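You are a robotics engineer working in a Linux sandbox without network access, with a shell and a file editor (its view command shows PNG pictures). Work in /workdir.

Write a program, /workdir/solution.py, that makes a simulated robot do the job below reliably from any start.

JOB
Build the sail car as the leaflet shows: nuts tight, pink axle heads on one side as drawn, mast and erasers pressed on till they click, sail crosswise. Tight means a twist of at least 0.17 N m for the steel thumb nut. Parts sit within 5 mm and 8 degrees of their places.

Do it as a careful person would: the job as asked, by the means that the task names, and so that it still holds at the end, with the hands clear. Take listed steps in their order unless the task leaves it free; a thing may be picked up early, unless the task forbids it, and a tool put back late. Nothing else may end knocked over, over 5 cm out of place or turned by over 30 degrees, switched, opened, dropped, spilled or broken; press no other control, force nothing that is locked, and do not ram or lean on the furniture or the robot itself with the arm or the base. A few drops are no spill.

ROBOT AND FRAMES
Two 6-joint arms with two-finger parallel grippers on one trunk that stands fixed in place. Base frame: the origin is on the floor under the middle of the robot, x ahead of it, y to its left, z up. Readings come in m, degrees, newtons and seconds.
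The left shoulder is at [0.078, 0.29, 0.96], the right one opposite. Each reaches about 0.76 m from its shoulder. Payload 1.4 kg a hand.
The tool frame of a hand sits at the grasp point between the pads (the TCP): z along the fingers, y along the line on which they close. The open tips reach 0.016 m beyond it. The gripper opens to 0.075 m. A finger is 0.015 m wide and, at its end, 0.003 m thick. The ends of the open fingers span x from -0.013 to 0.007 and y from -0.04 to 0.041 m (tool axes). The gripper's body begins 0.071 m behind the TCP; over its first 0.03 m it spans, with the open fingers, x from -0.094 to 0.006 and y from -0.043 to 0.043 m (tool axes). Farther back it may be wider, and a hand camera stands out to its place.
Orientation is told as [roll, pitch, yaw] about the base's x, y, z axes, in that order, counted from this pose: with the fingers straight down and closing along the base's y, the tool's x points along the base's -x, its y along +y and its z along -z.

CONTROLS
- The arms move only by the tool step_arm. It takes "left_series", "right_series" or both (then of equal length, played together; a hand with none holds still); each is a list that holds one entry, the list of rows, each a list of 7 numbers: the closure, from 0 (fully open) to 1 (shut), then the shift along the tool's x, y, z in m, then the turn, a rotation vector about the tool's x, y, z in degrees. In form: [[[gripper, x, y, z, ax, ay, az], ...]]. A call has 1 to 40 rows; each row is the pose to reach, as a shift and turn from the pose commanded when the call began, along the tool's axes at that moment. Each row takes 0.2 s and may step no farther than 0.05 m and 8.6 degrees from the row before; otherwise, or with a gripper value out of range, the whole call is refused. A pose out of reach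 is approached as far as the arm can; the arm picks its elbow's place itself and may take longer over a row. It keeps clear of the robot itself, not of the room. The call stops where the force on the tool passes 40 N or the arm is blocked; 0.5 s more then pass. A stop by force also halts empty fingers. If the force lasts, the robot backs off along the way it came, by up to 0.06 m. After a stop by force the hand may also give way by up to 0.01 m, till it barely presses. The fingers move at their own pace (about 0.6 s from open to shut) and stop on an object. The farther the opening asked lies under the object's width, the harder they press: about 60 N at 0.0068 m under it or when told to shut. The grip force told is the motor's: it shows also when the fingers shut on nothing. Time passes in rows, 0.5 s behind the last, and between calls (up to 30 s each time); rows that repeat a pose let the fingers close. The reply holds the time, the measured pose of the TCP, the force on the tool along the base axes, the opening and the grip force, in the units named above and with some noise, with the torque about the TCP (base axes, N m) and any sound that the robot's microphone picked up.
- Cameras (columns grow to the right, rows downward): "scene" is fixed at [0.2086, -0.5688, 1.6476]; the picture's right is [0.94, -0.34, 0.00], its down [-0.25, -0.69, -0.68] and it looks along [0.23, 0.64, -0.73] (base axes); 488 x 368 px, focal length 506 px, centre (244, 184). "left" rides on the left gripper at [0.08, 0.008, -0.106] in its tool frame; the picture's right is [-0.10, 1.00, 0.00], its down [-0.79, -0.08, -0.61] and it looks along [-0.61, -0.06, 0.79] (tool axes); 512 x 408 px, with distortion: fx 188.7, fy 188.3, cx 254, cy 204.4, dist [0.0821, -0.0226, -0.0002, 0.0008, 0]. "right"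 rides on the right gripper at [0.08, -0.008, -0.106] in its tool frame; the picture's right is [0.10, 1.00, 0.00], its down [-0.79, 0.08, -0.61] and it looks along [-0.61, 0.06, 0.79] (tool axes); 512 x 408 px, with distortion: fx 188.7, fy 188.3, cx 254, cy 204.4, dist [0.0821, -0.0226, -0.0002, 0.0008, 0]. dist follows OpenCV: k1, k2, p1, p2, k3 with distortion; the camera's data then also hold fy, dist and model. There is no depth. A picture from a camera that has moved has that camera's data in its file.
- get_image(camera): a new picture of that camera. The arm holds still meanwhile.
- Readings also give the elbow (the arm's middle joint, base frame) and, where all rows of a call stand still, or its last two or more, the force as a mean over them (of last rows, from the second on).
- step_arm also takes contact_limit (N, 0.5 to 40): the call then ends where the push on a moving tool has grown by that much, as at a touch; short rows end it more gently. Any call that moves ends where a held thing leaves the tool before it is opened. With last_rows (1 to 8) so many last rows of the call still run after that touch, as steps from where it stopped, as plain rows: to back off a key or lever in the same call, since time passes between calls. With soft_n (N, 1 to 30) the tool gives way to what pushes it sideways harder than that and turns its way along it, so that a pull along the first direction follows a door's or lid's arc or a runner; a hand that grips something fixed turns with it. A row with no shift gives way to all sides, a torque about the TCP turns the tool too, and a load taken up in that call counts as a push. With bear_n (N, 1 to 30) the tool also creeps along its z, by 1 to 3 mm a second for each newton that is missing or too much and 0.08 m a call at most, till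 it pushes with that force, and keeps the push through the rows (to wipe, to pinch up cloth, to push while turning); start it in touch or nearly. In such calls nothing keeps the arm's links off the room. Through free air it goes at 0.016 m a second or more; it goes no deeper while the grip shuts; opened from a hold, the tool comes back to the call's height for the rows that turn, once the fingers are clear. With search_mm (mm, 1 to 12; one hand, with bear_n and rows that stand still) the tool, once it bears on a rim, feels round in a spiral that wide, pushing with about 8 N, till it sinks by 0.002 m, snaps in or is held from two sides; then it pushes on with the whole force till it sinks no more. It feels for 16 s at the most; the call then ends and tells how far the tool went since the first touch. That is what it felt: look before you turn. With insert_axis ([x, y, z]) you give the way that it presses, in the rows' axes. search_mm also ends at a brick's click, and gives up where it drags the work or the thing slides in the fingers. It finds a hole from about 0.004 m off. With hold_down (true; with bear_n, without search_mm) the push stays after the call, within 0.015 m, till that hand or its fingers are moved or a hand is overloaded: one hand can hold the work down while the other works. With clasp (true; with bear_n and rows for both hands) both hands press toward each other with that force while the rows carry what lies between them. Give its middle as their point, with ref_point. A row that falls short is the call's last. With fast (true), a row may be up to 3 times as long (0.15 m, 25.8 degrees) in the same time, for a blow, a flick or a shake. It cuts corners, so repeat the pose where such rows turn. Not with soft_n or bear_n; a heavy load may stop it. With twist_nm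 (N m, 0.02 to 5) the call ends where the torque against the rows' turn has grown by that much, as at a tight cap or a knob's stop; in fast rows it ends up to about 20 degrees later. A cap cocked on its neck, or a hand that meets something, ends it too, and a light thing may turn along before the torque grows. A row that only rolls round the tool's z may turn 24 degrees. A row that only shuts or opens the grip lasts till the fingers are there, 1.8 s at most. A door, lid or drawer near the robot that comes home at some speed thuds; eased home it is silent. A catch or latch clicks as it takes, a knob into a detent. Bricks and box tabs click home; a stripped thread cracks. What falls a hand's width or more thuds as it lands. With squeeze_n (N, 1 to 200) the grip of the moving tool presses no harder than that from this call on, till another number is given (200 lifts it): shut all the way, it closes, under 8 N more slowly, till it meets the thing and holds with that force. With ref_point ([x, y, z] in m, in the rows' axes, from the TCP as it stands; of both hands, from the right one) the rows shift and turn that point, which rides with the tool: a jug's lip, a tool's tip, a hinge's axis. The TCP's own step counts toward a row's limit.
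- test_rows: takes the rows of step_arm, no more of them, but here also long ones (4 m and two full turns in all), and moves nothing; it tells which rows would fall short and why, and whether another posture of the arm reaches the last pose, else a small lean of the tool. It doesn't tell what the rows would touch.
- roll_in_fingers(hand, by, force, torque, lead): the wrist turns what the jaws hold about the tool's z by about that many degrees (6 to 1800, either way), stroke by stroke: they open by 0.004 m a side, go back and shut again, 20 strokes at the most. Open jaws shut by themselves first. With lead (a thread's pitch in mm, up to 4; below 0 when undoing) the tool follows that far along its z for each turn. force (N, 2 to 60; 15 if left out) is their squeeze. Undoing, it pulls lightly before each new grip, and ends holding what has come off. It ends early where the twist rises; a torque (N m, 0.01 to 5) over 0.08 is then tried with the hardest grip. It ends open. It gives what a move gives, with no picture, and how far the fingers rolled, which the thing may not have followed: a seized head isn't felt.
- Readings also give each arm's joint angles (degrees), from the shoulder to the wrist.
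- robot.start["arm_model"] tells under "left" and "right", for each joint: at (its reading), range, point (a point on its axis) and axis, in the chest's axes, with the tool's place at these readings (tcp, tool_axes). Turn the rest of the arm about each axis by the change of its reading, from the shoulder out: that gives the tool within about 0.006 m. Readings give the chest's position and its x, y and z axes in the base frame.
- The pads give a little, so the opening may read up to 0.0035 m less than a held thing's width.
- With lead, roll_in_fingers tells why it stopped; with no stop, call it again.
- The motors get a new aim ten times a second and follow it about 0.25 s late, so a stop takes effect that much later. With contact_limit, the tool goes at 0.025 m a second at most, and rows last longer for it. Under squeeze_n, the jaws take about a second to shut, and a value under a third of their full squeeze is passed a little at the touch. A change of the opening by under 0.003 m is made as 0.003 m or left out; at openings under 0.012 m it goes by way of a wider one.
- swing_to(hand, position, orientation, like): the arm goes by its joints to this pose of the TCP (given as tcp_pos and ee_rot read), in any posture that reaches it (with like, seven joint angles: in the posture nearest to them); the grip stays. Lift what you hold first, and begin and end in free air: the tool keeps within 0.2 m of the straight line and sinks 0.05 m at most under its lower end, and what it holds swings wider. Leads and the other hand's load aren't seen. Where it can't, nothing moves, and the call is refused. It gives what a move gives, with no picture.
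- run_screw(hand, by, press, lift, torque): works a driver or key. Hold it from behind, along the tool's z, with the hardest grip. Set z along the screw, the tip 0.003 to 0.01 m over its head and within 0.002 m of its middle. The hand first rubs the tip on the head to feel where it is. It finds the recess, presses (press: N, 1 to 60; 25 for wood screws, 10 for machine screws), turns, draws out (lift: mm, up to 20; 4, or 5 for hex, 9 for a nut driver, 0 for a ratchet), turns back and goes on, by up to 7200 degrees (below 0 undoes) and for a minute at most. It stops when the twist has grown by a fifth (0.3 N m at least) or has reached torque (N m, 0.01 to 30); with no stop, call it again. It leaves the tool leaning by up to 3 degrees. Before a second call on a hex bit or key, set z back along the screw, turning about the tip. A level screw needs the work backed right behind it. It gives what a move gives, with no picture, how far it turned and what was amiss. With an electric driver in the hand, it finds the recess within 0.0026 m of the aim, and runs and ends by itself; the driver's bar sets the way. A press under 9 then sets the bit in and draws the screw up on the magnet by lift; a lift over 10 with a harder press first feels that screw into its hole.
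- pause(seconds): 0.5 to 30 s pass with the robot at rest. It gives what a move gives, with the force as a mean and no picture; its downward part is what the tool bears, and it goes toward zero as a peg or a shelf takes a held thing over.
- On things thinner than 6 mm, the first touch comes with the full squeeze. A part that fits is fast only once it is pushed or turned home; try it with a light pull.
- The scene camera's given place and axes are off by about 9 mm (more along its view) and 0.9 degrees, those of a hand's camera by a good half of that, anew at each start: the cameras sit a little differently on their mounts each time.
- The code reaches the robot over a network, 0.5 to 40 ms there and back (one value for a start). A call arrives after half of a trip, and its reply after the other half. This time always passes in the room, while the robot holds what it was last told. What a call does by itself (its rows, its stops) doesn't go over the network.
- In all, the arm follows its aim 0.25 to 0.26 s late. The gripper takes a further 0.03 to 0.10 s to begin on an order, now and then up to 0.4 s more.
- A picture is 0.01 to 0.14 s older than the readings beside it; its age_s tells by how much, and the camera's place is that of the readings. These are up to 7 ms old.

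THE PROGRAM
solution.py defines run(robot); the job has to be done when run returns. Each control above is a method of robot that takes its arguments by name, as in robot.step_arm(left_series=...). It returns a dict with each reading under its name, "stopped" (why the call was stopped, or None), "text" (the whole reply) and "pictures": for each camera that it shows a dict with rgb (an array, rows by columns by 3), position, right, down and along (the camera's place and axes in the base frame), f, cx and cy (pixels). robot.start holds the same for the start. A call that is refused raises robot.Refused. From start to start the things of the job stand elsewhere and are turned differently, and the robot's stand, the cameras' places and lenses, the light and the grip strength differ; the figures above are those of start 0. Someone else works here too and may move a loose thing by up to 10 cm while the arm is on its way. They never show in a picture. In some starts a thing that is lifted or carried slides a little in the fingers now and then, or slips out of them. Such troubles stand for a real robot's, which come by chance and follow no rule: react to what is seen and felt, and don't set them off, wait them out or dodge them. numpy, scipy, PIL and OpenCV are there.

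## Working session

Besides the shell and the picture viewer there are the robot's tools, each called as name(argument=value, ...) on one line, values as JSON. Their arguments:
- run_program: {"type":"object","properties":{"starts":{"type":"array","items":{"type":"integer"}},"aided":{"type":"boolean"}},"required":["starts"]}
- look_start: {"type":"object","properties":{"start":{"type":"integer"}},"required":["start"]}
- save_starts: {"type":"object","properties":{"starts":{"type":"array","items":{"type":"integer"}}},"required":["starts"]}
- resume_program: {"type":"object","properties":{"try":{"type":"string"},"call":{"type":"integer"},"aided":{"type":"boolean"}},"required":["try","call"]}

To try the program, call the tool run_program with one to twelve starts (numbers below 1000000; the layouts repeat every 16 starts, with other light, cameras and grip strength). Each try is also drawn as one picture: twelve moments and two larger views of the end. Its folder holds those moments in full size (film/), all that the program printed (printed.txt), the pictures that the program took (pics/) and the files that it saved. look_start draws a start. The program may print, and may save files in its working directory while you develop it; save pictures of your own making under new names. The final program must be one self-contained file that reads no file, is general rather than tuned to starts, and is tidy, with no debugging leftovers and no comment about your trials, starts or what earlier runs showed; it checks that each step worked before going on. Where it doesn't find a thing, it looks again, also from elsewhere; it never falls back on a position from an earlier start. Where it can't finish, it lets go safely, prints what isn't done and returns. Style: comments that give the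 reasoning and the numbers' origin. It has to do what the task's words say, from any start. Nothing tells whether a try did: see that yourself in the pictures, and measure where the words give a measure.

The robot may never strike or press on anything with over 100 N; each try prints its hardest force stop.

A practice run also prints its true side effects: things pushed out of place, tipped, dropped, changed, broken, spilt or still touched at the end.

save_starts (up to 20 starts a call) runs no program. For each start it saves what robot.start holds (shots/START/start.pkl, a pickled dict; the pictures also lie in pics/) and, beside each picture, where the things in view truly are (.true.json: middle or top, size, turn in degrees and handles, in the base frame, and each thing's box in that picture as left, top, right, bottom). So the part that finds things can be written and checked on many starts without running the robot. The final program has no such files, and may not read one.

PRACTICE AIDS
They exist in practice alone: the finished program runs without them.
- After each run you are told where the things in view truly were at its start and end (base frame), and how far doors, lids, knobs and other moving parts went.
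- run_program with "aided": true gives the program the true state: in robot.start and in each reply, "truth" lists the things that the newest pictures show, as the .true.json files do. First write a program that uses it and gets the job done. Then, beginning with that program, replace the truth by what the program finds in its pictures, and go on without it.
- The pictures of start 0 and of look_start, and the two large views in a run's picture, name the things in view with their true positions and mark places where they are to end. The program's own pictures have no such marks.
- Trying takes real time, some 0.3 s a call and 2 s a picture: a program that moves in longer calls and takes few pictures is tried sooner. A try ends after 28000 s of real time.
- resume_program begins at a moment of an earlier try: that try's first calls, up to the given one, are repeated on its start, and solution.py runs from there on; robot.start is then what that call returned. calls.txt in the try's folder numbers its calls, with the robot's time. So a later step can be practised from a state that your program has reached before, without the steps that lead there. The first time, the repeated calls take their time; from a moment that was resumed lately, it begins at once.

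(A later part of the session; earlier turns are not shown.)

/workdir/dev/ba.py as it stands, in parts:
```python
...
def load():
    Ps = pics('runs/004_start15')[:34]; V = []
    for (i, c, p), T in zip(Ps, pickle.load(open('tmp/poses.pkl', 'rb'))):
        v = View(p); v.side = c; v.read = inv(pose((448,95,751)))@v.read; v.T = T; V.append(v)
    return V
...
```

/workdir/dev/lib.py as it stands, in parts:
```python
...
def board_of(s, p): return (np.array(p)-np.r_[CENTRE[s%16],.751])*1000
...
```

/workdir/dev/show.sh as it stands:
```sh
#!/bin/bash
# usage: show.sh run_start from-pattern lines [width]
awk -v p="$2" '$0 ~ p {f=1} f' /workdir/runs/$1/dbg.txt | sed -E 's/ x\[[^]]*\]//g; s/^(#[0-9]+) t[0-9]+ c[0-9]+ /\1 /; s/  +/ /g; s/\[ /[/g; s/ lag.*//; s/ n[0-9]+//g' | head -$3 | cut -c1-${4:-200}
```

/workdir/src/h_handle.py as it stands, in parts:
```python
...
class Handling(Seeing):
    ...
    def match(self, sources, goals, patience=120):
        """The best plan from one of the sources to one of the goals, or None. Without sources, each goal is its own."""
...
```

```bash
cd /workdir; cat dev/lib.py | head -60; cat > /tmp/p5.py <<'EOF'
exec(open('/workdir/dev/lib.py').read())
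run,a,b,side=sys.argv[1],int(sys.argv[2]),int(sys.argv[3]),sys.argv[4]
log=pickle.load(open(f'/workdir/runs/{run}/log.pkl','rb')); s=int(run.split('start')[1])
sd=1 if side=='left' else -1
st=log[0][2] if 'chest position' in log[0][2] else None
for i in range(a,b+1):
    n,k,o=log[i]
    if n=='step_arm':
        r=k.get(side+'_series'); r=np.array(r[0]) if r else None
        print(i,len(r) if r is not None else '-', (r[-1]*[1,1000,1000,1000,1,1,1]).round(1)[1:] if r is not None else '', 'tcp',board_of(s,o[side+'_tcp_pos']).round(1),'q',np.delete(o[side+'_joint angles'],2),'F',o[side+'_force'])
EOF
python /tmp/p5.py 026_start107 407 420 right | cut -c1-200
```

```text
import glob, pickle, sys, time
for _f in sorted(glob.glob('/workdir/src/[a-i]_*.py')): exec(compile(open(_f).read(), _f, 'exec'))
np.set_printoptions(precision=2, suppress=True, linewidth=170)
CENTRE={0:(.498,.095),2:(.498,.095),3:(.498,.095),12:(.498,.095),1:(.498,.045),7:(.498,.045),9:(.498,.045),10:(.498,.045),4:(.498,-.005),11:(.498,-.005),5:(.448,.045),6:(.448,.095),13:(.448,.095),15:(.448,.095),8:(.448,-.005),14:(.448,.145)}
import json
def truth(s, name):
    out=[]
    for cam in ('scene','left','right'):
        for t in json.load(open(f'/workdir/shots/{s%16}/pics/000_{cam}.true.json'))['things']:
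            if name in t['name'] and not any(np.allclose(t['centre'],o['centre'],atol=0.002) for o in out): out.append(t)
    return out
def board_of(s, p): return (np.array(p)-np.r_[CENTRE[s%16],.751])*1000
def runviews(run):
    log=pickle.load(open(f'{run}/log.pkl','rb'))
    ps=[o['pictures'][k['camera']] for n,k,o in log if n=='get_image'][-4:]
    out=[]
    for p,(n,T,A) in zip(ps,pickle.load(open(f'{run}/views.pkl','rb'))):
        v=View(p); v.T=T; out.append((n,v,A))
    return out
def load_cp(path, cls=None):
    st = pickle.load(open('/workdir/' + path, 'rb'))
    class R:
        class Refused(Exception): pass
        start = st['start']
    c = (cls or Building)(R()); c.chassis.T = st['chassis']
    for p, d in zip(c.parts, st['parts']): p.__dict__.update(d); p.fitted = bool(p.fitted)
    for a, d in zip(c.arms, st['arms']):
        a.flaws.__dict__.update(d.pop('flaws')); n = d.pop('load'); a.__dict__.update(d)
        a.load = None if n is None else c.parts[n]; a.refresh()
    return c
407 -  tcp [-188.4 -295.3  245.8] q [  0.1   0.  100.   74.8  90.3   0. ] F [1.0, -0.7, -0.1]
408 16 [-228.2   10.3  204.3  -20.5   31.    90.7] tcp [  54.8 -282.2   62.1] q [-12.9  72.   40.6  77.1  58.8  76.1] F [-4.0, 1.3, -0.6]
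410 5 [-7.   1.3 21.  -0.  -0.3 -0.3] tcp [  54.9 -280.    41.1] q [-12.7  73.   43.4  72.8  58.8  76.5] F [-0.2, -0.6, -0.3]
411 3 [ 0.9  2.6 -3.4 -0.5 -0.1 -0.4] tcp [  57.7 -280.3   42.8] q [-12.7  73.2  42.5  72.9  58.7  76.5] F [-0.9, 1.0, 0.6]
412 3 [-0.1 -0.9 -1.   0.2  0.  -0. ] tcp [  57.4 -280.3   42.8] q [-12.7  73.1  42.7  72.8  58.7  76.5] F [2.2, -1.8, -0.5]
413 3 [-0.3 -1.2 -0.5  0.3  0.   0. ] tcp [  56.2 -280.5   44.9] q [-12.7  73.3  41.9  73.9  58.6  76.1] F [-8.7, 2.5, 1.4]
414 3 [-0.5  2.  -0.8 -0.3 -0.2 -0.3] tcp [  58.2 -281.1   46.3] q [-12.7  73.4  41.3  73.9  58.7  76. ] F [0.0, 0.8, 0.0]
415 3 [-1.2 -1.3  1.9  0.4  0.1  0.2] tcp [  56.6 -280.8   43.9] q [-12.7  73.7  41.4  74.1  58.7  76. ] F [0.2, 0.1, 1.0]
416 5 [-0.5  0.7 11.9 -0.7  0.1  0.1] tcp [  57.  -275.8   31.6] q [-12.2  73.4  44.8  70.1  58.5  77. ] F [11.0, -3.6, -1.6]
417 3 [-2.1 -0.6  0.6  0.2 -0.1  0.1] tcp [  57.4 -276.9   32.4] q [-12.3  73.6  44.1  70.6  58.5  76.9] F [-1.5, 0.7, 1.2]
418 3 [-1.1  0.9  0.1 -0.1 -0.1 -0.2] tcp [  57.4 -276.9   32.4] q [-12.3  73.6  44.1  70.6  58.5  76.9] F [-2.3, 1.4, 0.1]
419 3 [-1.9 -2.   2.6  0.5 -0.   0.1] tcp [  56.5 -277.6   30.9] q [-12.3  73.8  44.   70.7  58.8  76.6] F [-2.4, 0.8, 0.2]
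420 3 [-0.6 -1.2  1.7  0.3  0.1  0.2] tcp [  56.1 -277.8   30.5] q [-12.4  73.8  44.2  70.6  58.8  76.6] F [-0.2, 1.2, 0.9]
```

```bash
cd /workdir; grep -h "tighten\|twist" runs/026_start*/dbg.txt | sed -E 's/^#[0-9]+ t[0-9]+ c[0-9]+ //' | head -20; cat > /tmp/s1.py <<'EOF'
import pickle,glob,collections
cnt=collections.Counter()
for f in sorted(glob.glob('/workdir/runs/02[56]_start*/log.pkl')):
    log=pickle.load(open(f,'rb'))
    for i,(n,k,o) in enumerate(log):
        if isinstance(o,dict):
            for l in o.get('text','').splitlines():
                if l.startswith('heard'):
                    cnt[l]+=1
                    if 'snap' not in l: print(f.split('/')[-2],i,l)
print(cnt)
EOF
timeout 300 python /tmp/s1.py; cat dev/dbg.py | sed -n 1,88p
```

```text
  twist 0.19 lag [ 0.21  0.49 -1.07  0.32  0.23 -1.3 ] [-4.2 -1.9 10.5] gap 23.5
  twist 0.33 lag [ 0.07  0.55 -1.03  0.33  0.28 -2.14] [-4.2  0.2 11.1] gap 23.2
  twist 0.18 lag [ 0.13  0.3  -0.38 -0.07  0.35 -1.28] [-2.9 -2.1  9.4] gap 23.5
  twist 0.32 lag [-0.02  0.22 -0.17 -0.06  0.5  -2.13] [-2.4  0.4  9.5] gap 23.2
  twist 0.40 lag [ 0.12  0.11  0.13 -0.18  0.59 -2.6 ] [-1.7  0.   9.8] gap 23.2
  twist 0.23 lag [ 0.04 -1.14  1.48 -0.04 -0.1  -1.5 ] [ 1.5  0.4 14.6] gap 23.7
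  twist 0.26 lag [ 0.05 -1.35  1.81 -0.35 -0.01 -1.68] [ 1.   0.6 14.3] gap 23.5
  twist 0.21 lag [-0.04 -1.89  2.79 -1.03 -0.08 -1.36] [ 1.1  0.9 14. ] gap 23.2
  twist 0.24 lag [ 0.04 -1.61  2.44 -0.68 -0.01 -1.55] [ 1.9  0.7 14.7] gap 23.2
  twist 0.33 lag [ 0.14 -1.71  2.5  -0.75  0.1  -2.12] [ 1.6  0.4 14.3] gap 23.0
  twist 0.16 lag [ 0.11  0.22  0.65 -0.42  0.14 -1.18] [-0.3  0.7 11.4] gap 23.4
  twist 0.21 lag [ 0.11  0.25  0.56 -0.11  0.1  -1.48] [ 0.5  1.  11.1] gap 23.4
  twist 0.27 lag [ 0.2   0.31  0.32  0.06  0.26 -1.89] [ 0.1  0.9 10.6] gap 23.1
  twist 0.36 lag [ 0.4   0.52  0.01  0.25  0.3  -2.39] [-0.2  0.  10.8] gap 23.1
  twist 0.20 lag [-0.07  0.24 -0.48  0.51  0.17 -1.39] [-1.5  0.7 10.2] gap 23.4
  twist 0.23 lag [-0.01  0.12 -0.16  0.51  0.31 -1.53] [-0.3  1.  10.4] gap 23.4
  twist 0.30 lag [ 0.05 -0.19  0.32  0.02  0.31 -1.97] [-0.8  0.7 10.2] gap 23.1
  twist 0.41 lag [ 0.12 -0.13  0.23  0.04  0.36 -2.6 ] [-1.1  0.7 10.3] gap 23.1
  twist 0.39 lag [-0.02  0.18 -0.33 -0.05  0.04 -2.53] [-2.   0.  11.1] gap 23.4
  twist 0.29 lag [-0.05 -0.34  0.58 -0.56 -0.35 -1.79] [ 0.8  0.5 13.3] gap 23.0
Counter({'heard: snap': 88})

def _overlay(view, things, wanted, z=2, hand=()):
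    im = cv2.resize(view.rgb.astype(np.uint8), None, fx=z, fy=z, interpolation=cv2.INTER_CUBIC)
    e = edges_of(view, things, wanted, 3)
    for p in view.project(e.points):
        q = np.rint((p+0.5)*z-0.5).astype(int); im[q[1], q[0]] = (255, 0, 0)
    return im
_N = [0]
_F = open('dbg.txt', 'w', buffering=1)
def dbg(*a): print('#%d t%.0f c%.0f' % (calls(), next(l[2]['time_s'] for l in LOG[::-1] if 'time_s' in l[2]), time.process_time()), *a, file=_F)
def calls(): return len(LOG) - 1 + BASE[0]
BASE = [0]
def r1(v): return np.round(np.asarray(v, float), 1) + 0
def _note(self, fit, views, marks, doubts, seen):
    _N[0] += 1; s = 'L%d' % _N[0]
    for arm, v in views.items():
        s += ' %s %.2f n%d x%s' % (arm.name[0], fit.share(marks, v), sum(len(e) for e in fit.sets if e.view is v), r1(fit.x[fit.block(v)]))
        if SAVE: cv2.imwrite('look%03d%s.jpg' % (_N[0], arm.name[0]), _overlay(v, fit.things, fit.wanted)[..., ::-1], [1, 90])
    for t in doubts: s += ' | %s %.2f/%.2f t%.2f n%d x%s p%s z%s%s' % (t.name, fit.share([t]), seen[t], self.tint(views.values(), fit.things, t), fit.weights([t]).sum(), r1(fit.x[fit.block(t)]), r1(t.p), np.round(t.axis, 2) + 0, _err(t))
    dbg(s)
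SAVE = True
_TN = {'hub eraser': 'hub', 'mast eraser': 'orange', 'sail': 'card'}
def _err(t):
    """Aided runs only: how far the estimate is from the nearest true thing of that name in the last two pictures."""
    ts = [u for l in LOG[-2:] if l[0] == 'get_image' for u in l[2].get('truth', []) if _TN.get(t.name, t.name) in u['name']]
    if not ts: return ''
    ds = [t.centre - (np.array(u['centre']) - np.r_[CENTRE[my_start() % 16], .751]) * 1000 for u in ts]
    return ' E%s' % np.round(min(ds, key=np.linalg.norm)).astype(int)
Seeing.note = _note
def _wrap(cls, name, after):
    f = getattr(cls, name)
    def g(self, *a, **k):
        o = f(self, *a, **k); after(self, o, *a, **k); return o
    setattr(cls, name, g)
_M = [0]
def _n2(self, part, score, level, share, merit, fresh): _M[0] = max(_M[0], merit)
Seeing.note2 = _n2
def _hunted(self, o, view, part):
    dbg('hunt', part.name, o, '%.2f' % _M[0], *((r1(part.centre), np.round(part.axis, 2), bool(part.merit)) if o else ())); _M[0] = 0
_wrap(Seeing, 'hunt', _hunted)
def _before(cls, name, before):
    f = getattr(cls, name)
    def g(self, *a, **k):
        before(self, *a, **k); return f(self, *a, **k)
    setattr(cls, name, g)
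def _taking(self, o):
    dbg('TAKE', o.part.name, o.arm.name, 'cost %.1f' % o.cost, 'z src', np.round((o.part.T @ o.like @ o.grasp)[:3, 2], 2), 'dst', np.round((o.places[-1] @ o.grasp)[:3, 2], 2), 'at', r1(o.places[-1][:3, 3]), 'g', r1(o.grasp[:3, 3]), 'q', np.round(o.arm.flaws.joints(o.places[-1] @ o.grasp)))
_before(Handling, 'take', _taking)
def _called(self, o, control, **k):
    extra = [l for l in said(o) if 'joints allow' not in l and not l.startswith(('truth', 'stops so far'))]
    if extra: dbg('   said', extra)
_wrap(Moving, 'call', _called)
_wrap(Fitting, 'short_of', lambda self, o, arm, place, way: dbg('  short %s %.1f' % (arm.name[0], o), r1(arm.load.p - place[:3, 3]), r1(turn_of(arm.load.T @ inv(place))), 'lag', r1(arm.aim - arm.q), 'gap %.1f' % arm.gap))
_wrap(Screwing, 'twist', lambda self, o, arm, nut: dbg('  twist %.2f' % o, 'lag', np.round(arm.aim - arm.q, 2), r1(apply(inv(arm.T), nut.p)), 'gap %.1f' % arm.gap))
_wrap(Screwing, 'sweep', lambda self, o, arm, opening, poses, **k: dbg('  sweep', opening, len(poses), r1(offset(poses[-1], arm.T)), 'gap %.1f' % arm.gap))
_wrap(Screwing, 'best_stroke', lambda self, o, nut: dbg('stroke', o[0].name, o[1], o[2][[0, -1]]))
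_wrap(Fitting, 'strongest', lambda self, o, arm, way: arm.load.fast or dbg('  strongest', arm.name, o.round(1)))
_wrap(Building, 'snap', lambda self, o, *a: dbg('pressed', a[0].load.fast))
def _ti(self, *a):
    Exception.__init__(self, *a); dbg('!!!', type(self).__name__, str(a[0])[:200], '<'.join(f.name for f in traceback.extract_stack()[-2:-8:-1]))
import traceback
Trouble.__init__ = _ti
_wrap(Moving, 'home_in', lambda self, o, arm, T, at, *a, **k: dbg('  home', r1(apply(arm.T, at) - apply(T, at)), r1(turn_of(arm.T @ inv(T)))))
_before(Building, 'turn_sail', lambda self, T: dbg('TURN sail', r1(offset(self.sail.T, T)), self.at_card(T) and (self.at_card(T)[0].name, np.round(self.at_card(T)[1][:3, 2], 2))))
_wrap(Moving, 'grip', lambda self, o, arm, *a, **k: dbg('  grip', arm.name, *a, 'gap %.1f' % arm.gap))

CENTRE={0:(.498,.095),2:(.498,.095),3:(.498,.095),12:(.498,.095),1:(.498,.045),7:(.498,.045),9:(.498,.045),10:(.498,.045),4:(.498,-.005),11:(.498,-.005),5:(.448,.045),6:(.448,.095),13:(.448,.095),15:(.448,.095),8:(.448,-.005),14:(.448,.145)}
import re
def my_start():
    m = re.findall(r'start(\d+)', os.getcwd()); return int(m[-1]) if m else None
def tr(c, cameras, *names, near=None):
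    """Aided runs only: logs the truth of the named things."""
    if not AIDED[0]: return
    seen = []
    for cam in cameras:
        for t in c.robot.get_image(camera=cam).get('truth', []):
            p = (np.array(t['centre']) - np.r_[CENTRE[my_start() % 16], .751]) * 1000
            s = '%s %s y%s t%s' % (t['name'].split()[-1], np.round(p).astype(int), t.get('yaw'), t.get('tilt'))
            if any(n in t['name'] for n in names) and s not in seen and (near is None or near(p)): seen.append(s)
    dbg('   TRUTH', ' | '.join(seen))
AIDED = [False]
_ARM = ('q', 'aim', 'droop', 'opening', 'mount', 'hold', 'width', 'engaged', 'cast')
_PART = ('T', 'known', 'merit', 'stored', 'doubt', 'fitted', 'fast')
def checkpoint(c, name, **extra):
    st = dict(call=calls(), chassis=c.chassis.T, parts=[{k: getattr(p, k) for k in _PART} for p in c.parts], extra=extra, lanes=c.room_made, squared=c.sail_squared,
              arms=[dict({k: getattr(a, k, None) for k in _ARM}, flaws=dict(a.flaws.__dict__), load=c.parts.index(a.load) if a.load else None) for a in c.arms],
              start=START[0])
    pickle.dump(st, open('cp_%s.pkl' % name, 'wb')); dbg('checkpoint', name)
```

```bash
cd /workdir; cat > /tmp/s2.py <<'EOF'
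import pickle,glob,re,numpy as np
out=[]
for f in sorted(glob.glob('/workdir/runs/02[56]_start*/log.pkl')):
    log=pickle.load(open(f,'rb')); d=open(f.replace('log.pkl','dbg.txt')).read().splitlines()
    side=None; row=[]; cur=None
    for l in d:
        m=re.match(r'#(\d+) .* stroke (\w+)',l)
        if m: side=m[2]; cur=[]; row.append(cur)
        m=re.match(r'#(\d+) .*twist (\S+) lag',l)
        if m:
            o=log[int(m[1])][2]; cur.append((float(m[2]), o[side+'_ft_torque'][2]))
    print(f.split('/')[-2][4:], ' | '.join('n%d mine %.2f robot %.2f'%(len(c), *max(c)) for c in row if c))
EOF
timeout 300 python /tmp/s2.py
```

```text
start100 n3 mine 0.34 robot 0.29 | n4 mine 0.42 robot 0.38
start81 n22 mine 0.48 robot 0.42 | n1 mine 0.40 robot 0.37
start82 n7 mine 0.36 robot 0.40 | n2 mine 0.37 robot 0.38
start83 n2 mine 0.37 robot 0.31 | n5 mine 0.42 robot 0.39
start85 n2 mine 0.36 robot 0.32
start86 n2 mine 0.33 robot 0.26 | n1 mine 0.36 robot 0.36
start88 n1 mine 0.45 robot 0.57 | n1 mine 0.47 robot 0.37
start91 n2 mine 0.43 robot 0.37 | n2 mine 0.41 robot 0.35
start93 n20 mine 0.47 robot 0.43 | n2 mine 0.35 robot 0.29
start94 n1 mine 0.38 robot 0.36 | n1 mine 0.37 robot 0.26
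start95 n1 mine 0.33 robot 0.23 | n1 mine 0.36 robot 0.38
start96 n3 mine 0.34 robot 0.30 | n1 mine 0.42 robot 0.58
start101 n5 mine 0.40 robot 0.29 | n5 mine 0.33 robot 0.30
start102 n4 mine 0.36 robot 0.48 | n4 mine 0.41 robot 0.30
start103 n1 mine 0.39 robot 0.33 | n2 mine 0.38 robot 0.24
start104 n2 mine 0.35 robot 0.31 | n1 mine 0.41 robot 0.40
start105 n1 mine 0.36 robot 0.29 | n2 mine 0.36 robot 0.53
start106 n1 mine 0.36 robot 0.31 | n4 mine 0.36 robot 0.28
start107 n1 mine 0.39 robot 0.38 | n3 mine 0.43 robot 0.34
start109 n2 mine 0.38 robot 0.39 | n2 mine 0.36 robot 0.23
start110 n1 mine 0.44 robot 0.33 | n1 mine 0.36 robot 0.24
start97 n3 mine 0.45 robot 0.27 | n5 mine 0.39 robot 0.32
start98 n1 mine 0.39 robot 0.42 | n2 mine 0.35 robot 0.36
start99 n2 mine 0.36 robot 0.42 | n2 mine 0.34 robot 0.27
```

```bash
cd /workdir; cat src/a_head.py; sed -n 1,250p src/b_vision.py
```

```text
import collections
import contextlib
import copy
import itertools
import re
from functools import partial

import cv2
import numpy as np
from scipy.linalg import block_diag
from scipy.sparse.csgraph import dijkstra
from scipy.spatial import ConvexHull, cKDTree
from scipy.spatial.transform import Rotation

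X, Y, Z = np.eye(3)


# ---------------------------------------------------------------------------------------------
# Poses: 4 x 4 matrices. Lengths are in mm and angles in degrees, except at the robot's calls.
# ---------------------------------------------------------------------------------------------

def unit(v):
    v = np.asarray(v, float)
    return v / np.maximum(np.linalg.norm(v, axis=-1, keepdims=True), 1e-12)


def turn(vector):
    """The rotation matrix of a rotation vector in degrees."""
    return cv2.Rodrigues(np.radians(np.asarray(vector, float)))[0]


def turn_of(R):
    """The rotation vector, in degrees, of a rotation matrix or a pose."""
    return Rotation.from_matrix(R[:3, :3]).as_rotvec(degrees=True)


def pose(p=(0, 0, 0), R=None):
    T = np.eye(4)
    T[:3, 3] = p
    if R is not None:
        T[:3, :3] = R
    return T


def inv(T):
    return pose(-T[:3, :3].T @ T[:3, 3], T[:3, :3].T)


def apply(T, points):
    return np.asarray(points, float) @ T[:3, :3].T + T[:3, 3]


def nudge(step):
    """The pose of six numbers: a shift and a rotation vector."""
    return pose(step[:3], turn(step[3:]))


def offset(A, B):
    """The six numbers that lead from pose A to pose B, in A's axes."""
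    D = inv(A) @ B
    return np.r_[D[:3, 3], turn_of(D)]


def shifted(T, shift):
    return pose(shift) @ T


def turned(T, vector, about):
    """T after a rotation about a point; vector and point are in the frame that T is given in."""
    R = turn(vector)
    return pose(about - R @ about, R) @ T


def angle(a, b):
    return np.degrees(np.arccos(np.clip(unit(a) @ unit(b), -1, 1)))


def swing(a, b):
    """The shortest rotation vector that takes direction a to direction b."""
    axis = np.cross(unit(a), unit(b))
    if np.linalg.norm(axis) < 1e-9:
        axis = np.cross(a, X if abs(unit(a)[0]) < 0.9 else Y)
    return unit(axis) * angle(a, b)


def along(p, direction):
    """A pose at p whose z axis has the given direction."""
    return pose(p, turn(swing(Z, direction)))


def rms(values):
    return float(np.sqrt(np.mean(np.square(values))))


def spread(*deviations):
    """The covariance of independent numbers with these standard deviations."""
    return np.diag(np.square(deviations).astype(float))


def between(A, B, share):
    """The pose on the straight way from A to B."""
    return A @ nudge(share * offset(A, B))

# ---------------------------------------------------------------------------------------------
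# Seeing: things are built of convex solids, and their edges are fitted to a picture's edges.
# ---------------------------------------------------------------------------------------------

STEP = 1.0          # mm between the points laid on a solid's edges
SPACING = 2.5       # px between those of them that are used in a picture
SWELL = 0.4         # mm by which a thing may look thicker or thinner than it is
GAMMA = 2.2         # pixel values go with this root of the light
BEYOND = np.array([150.0, 160, 160])    # walls, floor and leaflet are all light and greyish
STEEL = ((170, 180, 190), (100, 110, 120))      # it mirrors the room, so it may as well look dark or white


class Hull:
    """A convex solid with flat faces. paint is its colour on top and at the sides."""

    def __init__(self, corners, paint, seen=True):
        self.corners, self.paint, self.seen = np.array(corners, float), paint, seen
        self.middle = self.corners.mean(0)
        self.reach = np.linalg.norm(self.corners - self.middle, axis=1).max()
        self.hull = ConvexHull(self.corners)
        self.planes = np.unique(self.hull.equations.round(7), axis=0)

    def edges(self):
        """Rows of: point, tangent, the normals of the two faces, running number."""
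        rows, hull = [], self.hull
        for i, face in enumerate(hull.simplices):
            for k, j in enumerate(hull.neighbors[i]):
                n1, n2 = hull.equations[i, :3], hull.equations[j, :3]
                if j > i and n1 @ n2 < 0.99999:
                    a, b = self.corners[np.delete(face, k)]
                    n = max(1, round(np.linalg.norm(b - a) / STEP))
                    points = a + np.outer((np.arange(n) + 0.5) / n, b - a)
                    rows.append(np.c_[points, np.tile(np.r_[unit(b - a), n1, n2], (n, 1)), np.arange(n) - n // 2])
        return np.vstack(rows)

    def outline(self, eye):
        return np.zeros((0, 13))

    def wire(self):
        """Points on the edges, for telling how near other things come."""
        rows = self.edges()
        return np.vstack([self.corners, rows[rows[:, 12] % (4 if self.reach < 100 else 12) == 0, :3]])

    def cast(self, eye, rays):
        """How far each ray goes till it enters the solid, and the normal there."""
        rate = rays @ self.planes[:, :3].T
        rate[np.abs(rate) < 1e-12] = 1e-12
        t = -(self.planes[:, :3] @ eye + self.planes[:, 3]) / rate
        entering = np.where(rate < 0, t, -np.inf)
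        face, enter = entering.argmax(1), entering.max(1)
        hit = (enter > 0) & (enter < np.where(rate > 0, t, np.inf).min(1))
        return np.where(hit, enter, np.inf), self.planes[face, :3]

    def distance(self, points):
        return (points @ self.planes[:, :3].T + self.planes[:, 3]).max(1)


class Round:
    """A cylinder or cone from a to b with the radii r0 and r1. `scale` squashes it along its own axes."""

    def __init__(self, a, b, r0, r1, paint, seen=True):
        a, b = np.array(a, float), np.array(b, float)
        self.frame, self.length = along(a, b - a), np.linalg.norm(b - a)
        self.r0, self.slope, self.paint, self.seen = r0, (r1 - r0) / self.length, paint, seen
        self.middle, self.reach, self.scale = (a + b) / 2, np.hypot(self.length / 2, max(r0, r1)), np.ones(3)

    def _rows(self, around, height, tangent, cap):
        out = np.c_[np.cos(around), np.sin(around), 0 * around]
        side = unit(out / self.scale - self.slope * Z)
        points = out * self.scale * (self.r0 + self.slope * height)[:, None] + np.outer(height, Z)
        R = self.frame[:3, :3].T
        return np.c_[apply(self.frame, points), unit(tangent(out) * self.scale) @ R, side @ R,
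                     np.tile(cap * R[2], (len(out), 1)), np.arange(len(out)) - len(out) // 2]

    def edges(self):
        rows = []
        for height, cap in ((0, -1), (self.length, 1)):
            n = max(8, round(2 * np.pi * (self.r0 + self.slope * height) / STEP))
            rows.append(self._rows(np.arange(n) * 2 * np.pi / n, np.full(n, height), lambda o: np.cross(Z, o), cap))
        return np.vstack(rows)

    def outline(self, eye):
        """The two lines where the side turns away from the eye."""
        x, y, z = apply(inv(self.frame), eye) / self.scale
        cosine = (self.r0 + self.slope * z) / max(np.hypot(x, y), 1e-9)
        n = round(self.length / STEP)
        if abs(cosine) >= 1 or n < 2:
            return np.zeros((0, 13))
        height = (np.arange(n) + 0.5) / n * self.length
        return np.vstack([self._rows(np.full(n, np.arctan2(y, x) + s * np.arccos(cosine)), height,
                                     lambda o: Z + self.slope * o, 0) for s in (-1, 1)])

    def wire(self):
        """Rings of points, for telling how near other things come."""
        around = np.linspace(0, 2 * np.pi, 8 if self.r0 < 9 else 16, endpoint=False)
        heights = np.linspace(0, self.length, 2 + int(self.length / max(8, self.r0)))
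        return apply(self.frame, [[(self.r0 + self.slope * h) * np.cos(a), (self.r0 + self.slope * h) * np.sin(a), h]
                                  for h in heights for a in around])

    def cast(self, eye, rays):
        o, d, k = apply(inv(self.frame), eye) / self.scale, rays @ self.frame[:3, :3] / self.scale, self.slope
        r = self.r0 + k * o[2]
        a = d[:, 0] ** 2 + d[:, 1] ** 2 - (k * d[:, 2]) ** 2
        b = d[:, 0] * o[0] + d[:, 1] * o[1] - k * r * d[:, 2]
        with np.errstate(all='ignore'):
            t = (-b - np.sqrt(b * b - a * (o[0] ** 2 + o[1] ** 2 - r * r))) / a
            height = o[2] + t * d[:, 2]
            t = np.where((t > 0) & (height >= 0) & (height <= self.length), t, np.inf)
            level = np.where(d[:, 2] > 0, 0, self.length)
            tc = (level - o[2]) / d[:, 2]
            cap = (tc > 0) & (tc < t) & (np.hypot(o[0] + tc * d[:, 0], o[1] + tc * d[:, 1]) <= self.r0 + k * level)
        t = np.where(cap, tc, t)
        side = unit(unit((o + d * np.minimum(t, 1e6)[:, None]) * [1, 1, 0]) - k * Z)
        return t, np.where(cap[:, None], -np.sign(d[:, 2:]) * Z, side) @ self.frame[:3, :3].T

    def distance(self, points):
        x, y, z = apply(inv(self.frame), points).T
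        return np.maximum(np.hypot(x, y) - self.r0 - self.slope * np.clip(z, 0, self.length),
                          np.maximum(-z, z - self.length))


def box(x, y, z, paint, seen=True):
    return Hull(list(itertools.product(x, y, z)), paint, seen)


def rod(z0, z1, r0, r1, paint, at=(0, 0), seen=True):
    return Round((*at, z0), (*at, z1), r0, r1, paint, seen)


class Thing:
    """Solids that move as one, and their pose T in the board's frame."""

    def __init__(self, name, solids, T=None):
        self.name, self.solids, self.T = name, solids, np.eye(4) if T is None else T
        self.middles = np.array([s.middle for s in solids])
        self.reaches = np.array([s.reach for s in solids])
        frames = [s.wire() for s in solids]
        self.wire = np.vstack(frames)
        self.lows, self.highs = np.array([f.min(0) for f in frames]), np.array([f.max(0) for f in frames])
        self.low, self.high = self.lows.min(0), self.highs.max(0)
        self.middle, self.reach = (self.low + self.high) / 2, np.linalg.norm(self.high - self.low) / 2
        self._edges, self.fitted = None, False

    @property
    def p(self):
        return self.T[:3, 3]

    @property
    def axis(self):
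        return self.T[:3, 2]

    def at(self, height):
        return self.p + height * self.axis

    def edges(self, eye):
        """The edge points that face the eye, in the thing's own frame, each with its solid's number."""
        def numbered(rows_of):
            rows = [(rows_of(s), i) for i, s in enumerate(self.solids) if s.seen]
            return np.vstack([np.zeros((0, 14))] + [np.c_[r, np.full(len(r), i)] for r, i in rows])
        if self._edges is None:
            self._edges = numbered(lambda s: s.edges())
        eye, E = apply(inv(self.T), eye), self._edges
        sight = eye - E[:, :3]
        facing = ((sight * E[:, 6:9]).sum(1) > 0) | ((sight * E[:, 9:12]).sum(1) > 0)
        return np.vstack([E[facing], numbered(lambda s: s.outline(eye))])

    @property
    def centre(self):
        return apply(self.T, self.middle)

    def distance(self, points, within):
        """The least distance of the points from the thing (below 0 inside it), capped at `within`."""
        points = (points - self.p) @ self.T[:3, :3]
        points = points[((points > self.low - within) & (points < self.high + within)).all(1)]
        if not len(points):
            return within
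        near = ((self.lows < points.max(0) + within) & (self.highs > points.min(0) - within)).all(1)
        return min([within] + [self.solids[i].distance(points).min() for i in np.flatnonzero(near)])


def clearance(these, those, within):
    """The least gap between two groups of things, capped at `within`. Convex solids can only meet with an edge."""
    centres, reaches = np.array([b.centre for b in those]).reshape(-1, 3), np.array([b.reach for b in those])
    gap = within
    for a in these:
        wire = apply(a.T, a.wire)
        for i in np.flatnonzero(np.linalg.norm(centres - a.centre, axis=1) < reaches + a.reach + within):
            b = those[i]
            gap = min(gap, b.distance(wire, within), a.distance(apply(b.T, b.wire), within))
            if gap < -3:
                return gap
    return gap


def render(things, eye, rays, skip=None):
    """For each unit ray: the distance to the first solid, its colour, and the thing's number."""
    far, colour, owner = np.full(len(rays), np.inf), np.tile(BEYOND, (len(rays), 1)), np.full(len(rays), -1)
    for n, thing in enumerate(things):
        o, d = apply(inv(thing.T), eye), rays @ thing.T[:3, :3]
        to = thing.middles - o
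        square = (to * to).sum(1) - thing.reaches ** 2
        near = (to @ d.T) > np.where(square > 0, np.sqrt(np.abs(square)), -np.inf)[:, None]
        if skip is not None:
            own = np.flatnonzero(skip[0] == n)
            near[skip[1][own], own] = False
        for k in np.flatnonzero(near.any(1)):
            i = np.flatnonzero(near[k])
            t, normal = thing.solids[k].cast(o, d[i])
            first = t < far[i]
            i = i[first]
            top, side = np.array(thing.solids[k].paint, float)
            up = np.clip(normal[first] @ thing.T[2, :3], -0.4, 1)
            far[i], colour[i], owner[i] = t[first], side * (top / side) ** up[:, None], n
    return far, colour, owner


def tone(rgb):
    """Logarithmic colours: their differences hardly depend on the light or the colour cast."""
    return np.log(rgb + 18.0)


def weigh(step):
    """Shadows change brightness, not hue: so brightness counts less in a colour step."""
    return step - 0.55 * step.mean(-1, keepdims=True)


class View:
    """A picture and the pose T of its camera (x right, y down, z along the view)."""

    def __init__(self, picture):
        self.rgb = np.asarray(picture['rgb'], np.float32)[..., :3]
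        self.size = np.array(self.rgb.shape[1::-1])
        self.f = np.array([picture['f'], picture.get('fy', picture['f'])], float)
        self.centre = np.array([picture['cx'], picture['cy']]) - 0.5     # pixel (0, 0) spans 0 to 1
        self.lens = np.r_[picture.get('dist', np.zeros(5)), np.zeros(5)][:5]
        u, _, v = np.linalg.svd(np.c_[picture['right'], picture['down'], picture['along']])
        self.T = pose(1000 * np.asarray(picture['position']), u @ v)
        self.light = cv2.GaussianBlur((self.rgb / 255) ** GAMMA, (0, 0), 0.7)
        self.known_slopes = {}

    def slopes(self, blur):
        """Each pixel's colour steps to the right and downward, in the picture blurred by so many px."""
        if blur not in self.known_slopes:
            tones = weigh(tone(cv2.GaussianBlur(self.rgb, (0, 0), blur)))
            self.known_slopes[blur] = np.dstack(np.gradient(tones, axis=(1, 0))).reshape(-1, 6) * np.float32(2.5 * blur)
        return self.known_slopes[blur]

    def pixels(self, points):
        """Pixels of points given in the camera's frame; far outside the picture if they aren't in view."""
```

```bash
cd /workdir; sed -n 251,500p src/b_vision.py
```

```text
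        xy = points[..., :2] / np.maximum(points[..., 2:], 1e-6)
        r2 = (xy * xy).sum(-1)
        outside, r2 = r2 > 3.2, np.minimum(r2, 3.2)
        k1, k2, p1, p2, k3 = self.lens
        x, y = xy[..., 0], xy[..., 1]
        gain = 1 + r2 * (k1 + r2 * (k2 + r2 * k3))
        xy = np.stack([x * gain + 2 * p1 * x * y + p2 * (r2 + 2 * x * x),
                       y * gain + 2 * p2 * x * y + p1 * (r2 + 2 * y * y)], -1)
        return np.where(outside[..., None], -1e4, xy * self.f + self.centre)

    def project(self, points):
        return self.pixels(apply(inv(self.T), points))

    def rays(self, pixels):
        K = np.array([[self.f[0], 0, self.centre[0]], [0, self.f[1], self.centre[1]], [0, 0, 1]])
        xy = cv2.undistortPoints(np.asarray(pixels, float).reshape(-1, 1, 2), K, self.lens)[:, 0]
        return unit(np.c_[xy, np.ones(len(xy))]) @ self.T[:3, :3].T

    def inside(self, pixels, margin=3):
        return np.all((pixels >= margin) & (pixels <= self.size - 1 - margin), axis=-1)

    def sample(self, pixels, image=None):
        """The light (or another image) at a table (rows by columns by 2) of pixels."""
        return cv2.remap(self.light if image is None else image, pixels.astype(np.float32), None,
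                         cv2.INTER_CUBIC, borderMode=cv2.BORDER_REPLICATE)


def edges_of(view, things, wanted, spacing=SPACING):
    """The edges of `wanted` that the view should show, with all `things` in the way or behind them."""
    eye, rows = view.T[:3, 3], [np.zeros((0, 12))]
    for n, thing in enumerate(things):
        if thing in wanted:
            E = thing.edges(eye)
            points, tangents = apply(thing.T, E[:, :3]), E[:, 3:6] @ thing.T[:3, :3].T
            px = view.project(points)
            run = view.project(points + 0.1 * STEP * tangents) - px
            stride = np.maximum(1, np.round(0.1 * spacing / np.maximum(np.linalg.norm(run, axis=1), 1e-3)))
            keep = view.inside(px) & (E[:, 12] % stride == 0) & (stride < 4 * spacing)
            rows.append(np.c_[points, px, unit(run[:, ::-1] * [1, -1]), np.full(len(E), n), E[:, 13], E[:, 6:9] + E[:, 9:12]][keep])
    rows = np.vstack(rows)
    if len(rows):
        sight = rows[:, :3] - eye
        far = render(things, eye, unit(sight), rows[:, 7:9].T.astype(int))[0]
        rows = rows[far > np.linalg.norm(sight, axis=1) - 0.3]
    step, plain = np.zeros((0, 3)), np.zeros(0)
    if len(rows):
        across = rows[:, None, 3:5] + np.array([-2.4, -0.5, 0.5, 2.4])[:, None] * rows[:, None, 5:7]
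        steps = weigh(np.diff(tone(render(things, eye, view.rays(across))[1]).reshape(-1, 4, 3), axis=1))
        step, sizes = steps[:, 1], np.linalg.norm(steps, axis=2)
        # An edge with another one close beside it is blurred into it and so counts less.
        plain = 1 / (1 + (3 * (sizes[:, 0] + sizes[:, 2]) / np.maximum(sizes[:, 1], 1e-3)) ** 2)
    shiny = np.array([things[n].solids[k].paint is STEEL for n, k in rows[:, 7:9].astype(int)], bool)
    keep = np.linalg.norm(step, axis=1) > 0.12
    step[shiny] = 0
    rows = rows[keep]
    return Edges(view, rows[:, :3], rows[:, 5:7], step[keep], plain[keep], rows[:, 7].astype(int), rows[:, 9:])


class Edges:
    """
    Points on edges, with the edge's normal in the picture and the colour step along it (0: any step).
    source: the number of each point's thing. outward: the way out of its solid, in the thing's frame.
    """

    def __init__(self, view, points, normal, step, plain, source=None, outward=None):
        self.view, self.points, self.normal, self.step, self.plain = view, points, normal, step, plain
        self.source, self.outward, self.shiny = source, outward, ~step.any(1)
        self.size = np.where(self.shiny, 0.5, np.linalg.norm(step, axis=1))

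    def __len__(self):
        return len(self.points)

    def every(self, n):
        return Edges(self.view, self.points[::n], self.normal[::n], self.step[::n], self.plain[::n])

    def search(self, px, reach):
        """Looks across each edge within `reach` px: the best place, and how well it fits (0 to 1)."""
        s = np.arange(-reach - 1.5, reach + 1.51, 0.5)
        line = px[:, None] + s[:, None] * self.normal[:, None]
        side = (self.normal[:, ::-1] * [1, -1])[:, None]
        colours = np.maximum(sum(self.view.sample(line + k * side) for k in (-1, 0, 1)) / 3, 0)
        tones = tone(255 * colours ** (1 / GAMMA))
        step = weigh(tones[:, 4:] - tones[:, :-4])
        strength = np.linalg.norm(step, axis=2)
        match = np.where(self.shiny[:, None], strength, (step * unit(self.step)[:, None]).sum(2))
        likeness = np.clip(match / np.maximum(strength, 1e-6), 0, 1)
        fit = np.clip(match / (0.3 * self.size[:, None] + 0.03), 0, 1) * likeness ** 2
        i = np.arange(len(px))
        peaks = (match[:, 1:-1] >= match[:, :-2]) & (match[:, 1:-1] > match[:, 2:])
        best = (peaks * fit[:, 1:-1] * np.exp(-0.5 * (s[3:-3] / reach) ** 2) * (2 + np.tanh(match[:, 1:-1]))).argmax(1) + 1
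        # The lens blurs light, not tones: so the place of a step in brightness is taken from the light.
        # A step in hue is better taken from the tones, where the shading of round things hardly shifts it.
        light = colours[:, 4:] - colours[:, :-4]
        light = (light * unit(light[i, best])[:, None]).sum(2)
        hue = step - step.mean(2, keepdims=True)
        hued = np.sqrt(3) * self.step.std(1) > np.maximum(0.93 * self.size, 0.3)
        slope = np.where(hued[:, None], (hue * unit(hue[i, best])[:, None]).sum(2), light)
        top = best
        for _ in range(3):
            top = np.clip(top + np.stack([slope[i, top + k] for k in (-1, 0, 1)]).argmax(0) - 1, 1, slope.shape[1] - 2)
        a, b, c = slope[i, top - 1], slope[i, top], slope[i, top + 1]
        fine = 0.5 * (a - c) / np.minimum(a - 2 * b + c, -1e-9)
        good = peaks[i, best - 1] & (np.abs(fine) <= 0.6) & self.view.inside(px)
        return px + (s[top + 2] + 0.5 * np.clip(fine, -1, 1))[:, None] * self.normal, fit[i, best] * good

    def agreement(self, px, blur):
        """For many guesses of the points' pixels (guesses by points by 2): how well the picture agrees."""
        slopes, normal, scores = self.view.slopes(blur), self.normal[self.shiny], []
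        wanted = ((self.normal[:, :, None] * unit(self.step)[:, None]).reshape(-1, 6)).astype(np.float32)
        for part in np.array_split(px, max(1, px.size // 400000)):
            at = np.clip(np.rint(part).astype(int), 0, self.view.size - 1)
            found = slopes[at[..., 1] * self.view.size[0] + at[..., 0]]
            match, steel = np.einsum('gpk,pk->gp', found, wanted), found[:, self.shiny]
            match[:, self.shiny] = np.linalg.norm(steel[..., :3] * normal[:, :1] + steel[..., 3:] * normal[:, 1:], axis=2)
            likeness = np.clip(match / (np.sqrt(np.einsum('gpk,gpk->gp', found, found)) + 1e-6), 0, 1)
            fit = np.clip(match / (0.5 * self.size + 0.05), 0, 1) * likeness ** (2 + 4 * self.shiny)
            scores.append((fit * self.view.inside(part, 0)).mean(1))
        return np.concatenate(scores)


def settle(pixels_of, sets, information, reaches, start=None):
    """
    Fits a few numbers to edges. pixels_of(numbers) gives the pixels of each set's points; `information`
    (an inverse covariance) holds the numbers near 0. Returns them, their covariance, and for each point
    whether its edge was found where the fit puts it.
    """
    n = len(information)
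    x = np.zeros(n) if start is None else np.array(start, float)
    normal, plain = np.vstack([e.normal for e in sets]), np.concatenate([e.plain for e in sets])
    for reach in reaches:
        px = pixels_of(x)
        found, fit = (np.concatenate(a) for a in zip(*[e.search(p, reach) for e, p in zip(sets, px)]))
        px = np.vstack(px)
        J = np.stack([((np.vstack(pixels_of(x + 0.01 * d)) - px) * normal).sum(1) / 0.01 for d in np.eye(n)], 1)
        fit = fit * (np.abs(J).max(1) < 1e3)
        gap, dx = ((found - px) * normal).sum(1), np.zeros(n)
        for scale in np.geomspace(reach / 1.5, max(0.45, reach / 6), 6):
            # Neighbouring points err alike, so each counts as if it were good to 1 px only.
            weight = fit * (0.15 + 0.85 * plain) / (1 + ((gap - J @ dx) / scale) ** 2) ** (1 if reach > 3 else 1.5)
            H = J.T @ (J * weight[:, None]) + information
            dx = np.linalg.solve(H, J.T @ (gap * weight) - information @ x)
        x = x + dx
    return x, np.linalg.inv(H), (fit > 0.3) & (np.abs(gap - J @ dx) < 1.0)


def guess(sets, pixels_of, doubt):
    """
    A rough start for settle: draws many shifts and turns from the covariance `doubt`, keeps those that
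    agree best with the pictures, and draws again round them. pixels_of(shifts, rotations) gives the pixels.
    """
    random, middle = np.random.default_rng(0), np.zeros(6)
    for _ in range(4):
        draws = random.multivariate_normal(middle, 1.5 * doubt, 700, method='eigh')
        draws[0] = middle
        pixels = pixels_of(draws[:, :3], Rotation.from_rotvec(draws[:, 3:], degrees=True).as_matrix())
        spread = max(np.median(np.linalg.norm(px[:50] - px[0], axis=2)) for px in pixels)
        if spread < 1.5:
            break
        blur = 4 if spread > 12 else 2.5 if spread > 5 else 1.5
        best = np.argsort(-sum(len(e) * e.agreement(px, blur) for e, px in zip(sets, pixels)))[:8]
        middle, doubt = draws[best[0]], 0.5 * np.cov(draws[best].T) + 0.06 * doubt
    return middle


class Fit:
    """
    Moves cameras and loose things till the things' edges lie on those in the pictures. `loose` gives for
    each view or thing that may move a frame and the covariance of its shift and turn in that frame.
    `riders` tells which things move along with which view. Only the `wanted` things' edges are used.
    Blur and shading make a thing look thicker or thinner by half a pixel. For a pencil that would pass for 7 mm
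    of distance; so each mover has a seventh number, by which it swells.
    """

    def __init__(self, views, things, wanted, loose, riders):
        self.views, self.things, self.wanted, self.loose, self.riders = views, things, wanted, loose, riders
        self.movers = list(loose)
        self.homes = {m: m.T for m in self.movers + list(riders)}
        self.x = np.zeros(7 * len(loose))
        for mover in self.movers:
            self.roughly(mover)
        information = np.linalg.inv(block_diag(*[block_diag(doubt, SWELL ** 2) for _, doubt in loose.values()]))
        for spacing, reaches in ((5, (5, 3)), (SPACING, (3, 2, 1.5))):
            self.sets = [edges_of(view, things, wanted, spacing) for view in views]
            self.sets = [e for e in self.sets if len(e)]
            self.doubts, self.hits = np.linalg.inv(information), np.zeros(0, bool)
            if self.sets:
                self.x, self.doubts, self.hits = settle(self.projector(), self.sets, information, reaches, self.x)
            self.move(self.x)

    def block(self, mover):
        return slice(7 * self.movers.index(mover), 7 * self.movers.index(mover) + 6)

    def move(self, x):
        steps = {m: frame @ nudge(x[self.block(m)]) @ inv(frame) for m, (frame, _) in self.loose.items()}
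        for m, home in self.homes.items():
            m.T = steps.get(self.riders.get(m), np.eye(4)) @ steps.get(m, np.eye(4)) @ home

    def projector(self):
        groups = [[(thing, e.source == n, apply(inv(thing.T), e.points[e.source == n]), e.outward[e.source == n])
                   for n, thing in enumerate(self.things) if thing in self.homes and (e.source == n).any()]
                  for e in self.sets]

        def pixels_of(x):
            self.move(x)
            pixels, swells = [], dict(zip(self.movers, x[6::7]))
            for edges, group in zip(self.sets, groups):
                points = edges.points.copy()
                for thing, own, local, outward in group:
                    points[own] = apply(thing.T, local + swells.get(thing, 0) * outward)
                pixels.append(edges.view.project(points))
            return pixels
        return pixels_of

    def roughly(self, mover):
        """Searches for one mover alone, where it may be farther off than settle reaches."""
        frame, doubt = self.loose[mover]
        camera = mover in self.views
        if not camera and np.sqrt(np.trace(doubt[:3, :3])) + 2 * np.sqrt(np.trace(doubt[3:, 3:])) < 4.5:
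            return
        if camera:
            sets = [edges_of(mover, self.things, [t for t in self.wanted if t not in self.riders], 9)]
        else:
            sets = [edges_of(view, self.things, [mover], 4) for view in self.views]
        sets = [e.every(1 + len(e) // 200) for e in sets if len(e) > 5]
        frame = mover.T @ inv(self.homes[mover]) @ frame

        def pixels_of(shifts, turns):
            local = [apply(inv(frame), e.points) for e in sets]
            moved = [(p - shifts[:, None]) @ turns if camera else p @ turns.swapaxes(1, 2) + shifts[:, None] for p in local]
            return [e.view.project(apply(frame, p)) for e, p in zip(sets, moved)]
        if sets:
            self.x[self.block(mover)] = guess(sets, pixels_of, doubt)
            self.move(self.x)

    def doubt(self, mover):
        return self.doubts[self.block(mover), self.block(mover)]

    def weights(self, things, view=None):
        numbers = [n for n, thing in enumerate(self.things) if thing in things]
        return np.concatenate([[]] + [e.plain * np.isin(e.source, numbers) * (view in (None, e.view)) for e in self.sets])

    def share(self, things, view=None):
        """Which share of these things' edges was found; a handful of points counts for little."""
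        weights = self.weights(things, view)
        return float(weights @ self.hits / (weights.sum() + 3))
```

```bash
cd /workdir; for a in "101 139" "101 243" "106 24" "107 49" "107 66"; do set -- $a; echo "== $1"; dev/show.sh 026_start$1 "^#$2 .*!!!" 9 170; done
```

```text
== 101
#139 !!! Slip stopped in row 7 (right hand): the held thing left the tool; the commanded pose is now the measured one send<follow<travel<carry<bring<hook_in
#140 TRUTH nut [-106 80 7] y-118.0 t0 | nut [-28 1 47] y-89.0 t0
#140 === STEP 3 the front nut go 1
#141 grip right 41.5 gap 41.6
#145 L26 l 0.82
#145 hunt nut True 0.91 [-106. 79.6 7.1] [-0. 0. 1.] False
#147 L27 l 0.68
#147 hunt nut True 0.98 [-105.9 79.7 7. ] [0. 0. 1.] True
#147 TAKE nut left cost 1.0 z src [0.22 -0.13 -0.97] dst [0.22 -0.13 -0.97] at [28.2 0. 53. ] g [-2. 0. 13.4] q [30. 54. 63. 52. 89. 0.]
== 101
#243 !!! Slip stopped in row 5 (left hand): the held thing left the tool; the commanded pose is now the measured one send<follow<travel<carry<bring<fit_wheel
#244 TRUTH wheel [68 169 26] y-180.0 t90 | wheel [-25 -190 25] y0.0 t90 | wheel [0 270 25] y0.0 t90 | wheel [-25 -270 25] y0.0 t90
#244 === STEP 5 the left front wheel go 1
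#246 grip left 31.0 gap 31.1
#250 L40 l 0.75
#250 hunt wheel True 0.91 [67.6 169. 25.6] [0. -1. 0.] False
#252 L41 l 0.73
#252 hunt wheel True 0.78 [69. 168.6 25.5] [-0. -1. 0.01] True
#252 TAKE wheel left cost 1.0 z src [0.5 -0.01 -0.87] dst [0.5 0. -0.87] at [58. 47.5 25.5] g [1. 29.5 0. ] q [27. 42. 90. 24. 102. 24.]
== 106
#24 !!! Slip stopped in row 6 (right hand): the held thing left the tool; the commanded pose is now the measured one send<follow<glide<carry<bring<approach
#25 TRUTH deck [-116 -255 12] y0.0 t0
#25 === STEP 1 the deck go 1
#26 grip right 74.0 gap 73.8
#30 L8 r 0.74
#30 hunt deck True 0.89 [-116. -255.2 12. ] [0. -0. 1.] False
#32 L9 r 0.78
#32 hunt deck True 0.94 [-115.9 -255.7 12.1] [-0. -0. 1.] True
#32 TAKE deck right cost 13.6 z src [0. 0.5 -0.87] dst [0.5 0. -0.87] at [0. 0. 36.] g [-6.9 0. 13.9] q [42. 58. 59. 39. 109. 38.]
== 107
#49 !!! Slip stopped in row 5 (right hand): the held thing left the tool; the commanded pose is now the measured one send<follow<travel<carry<bring<hook_in
#50 TRUTH nut [-111 34 7] y-123.0 t0 | nut [-125 -115 7] y90.0 t0
#50 === STEP 2 the rear nut go 1
#51 grip right 41.5 gap 41.6
#55 L11 l 0.80
#55 hunt nut True 1.10 [-111.3 33.8 7. ] [-0. 0. 1.] False
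#57 L12 l 0.75
#57 hunt nut True 0.96 [-111.3 33.7 7.1] [0. 0. 1.] True
#57 TAKE nut left cost 1.1 z src [0.32 -0.12 -0.94] dst [0.26 -0.22 -0.94] at [-27.8 0. 53. ] g [-3. 0. 13.1] q [38. 50. 69. 39. 90. -5.]
== 107
#66 !!! Slip stopped in row 6 (left hand): the held thing left the tool; the commanded pose is now the measured one send<follow<glide<carry<bring<hook_in
#67 TRUTH nut [-112 35 7] y-121.0 t0 | nut [-125 -115 7] y90.0 t0
#67 === STEP 2 the rear nut go 2
#68 grip left 41.5 gap 41.9
#72 L14 l 0.88
#72 hunt nut True 0.87 [-112.2 34.5 7. ] [-0. 0. 1.] False
#74 L15 l 0.80
#74 hunt nut True 1.01 [-122.8 -15.9 7. ] [-0. 0. 1.] True
#74 TAKE nut left cost 1.2 z src [0.12 -0.32 -0.94] dst [0.17 -0.3 -0.94] at [-27.8 0. 53. ] g [-3. 0. 13.1] q [37. 51. 67. 42. 84. -24.]
```

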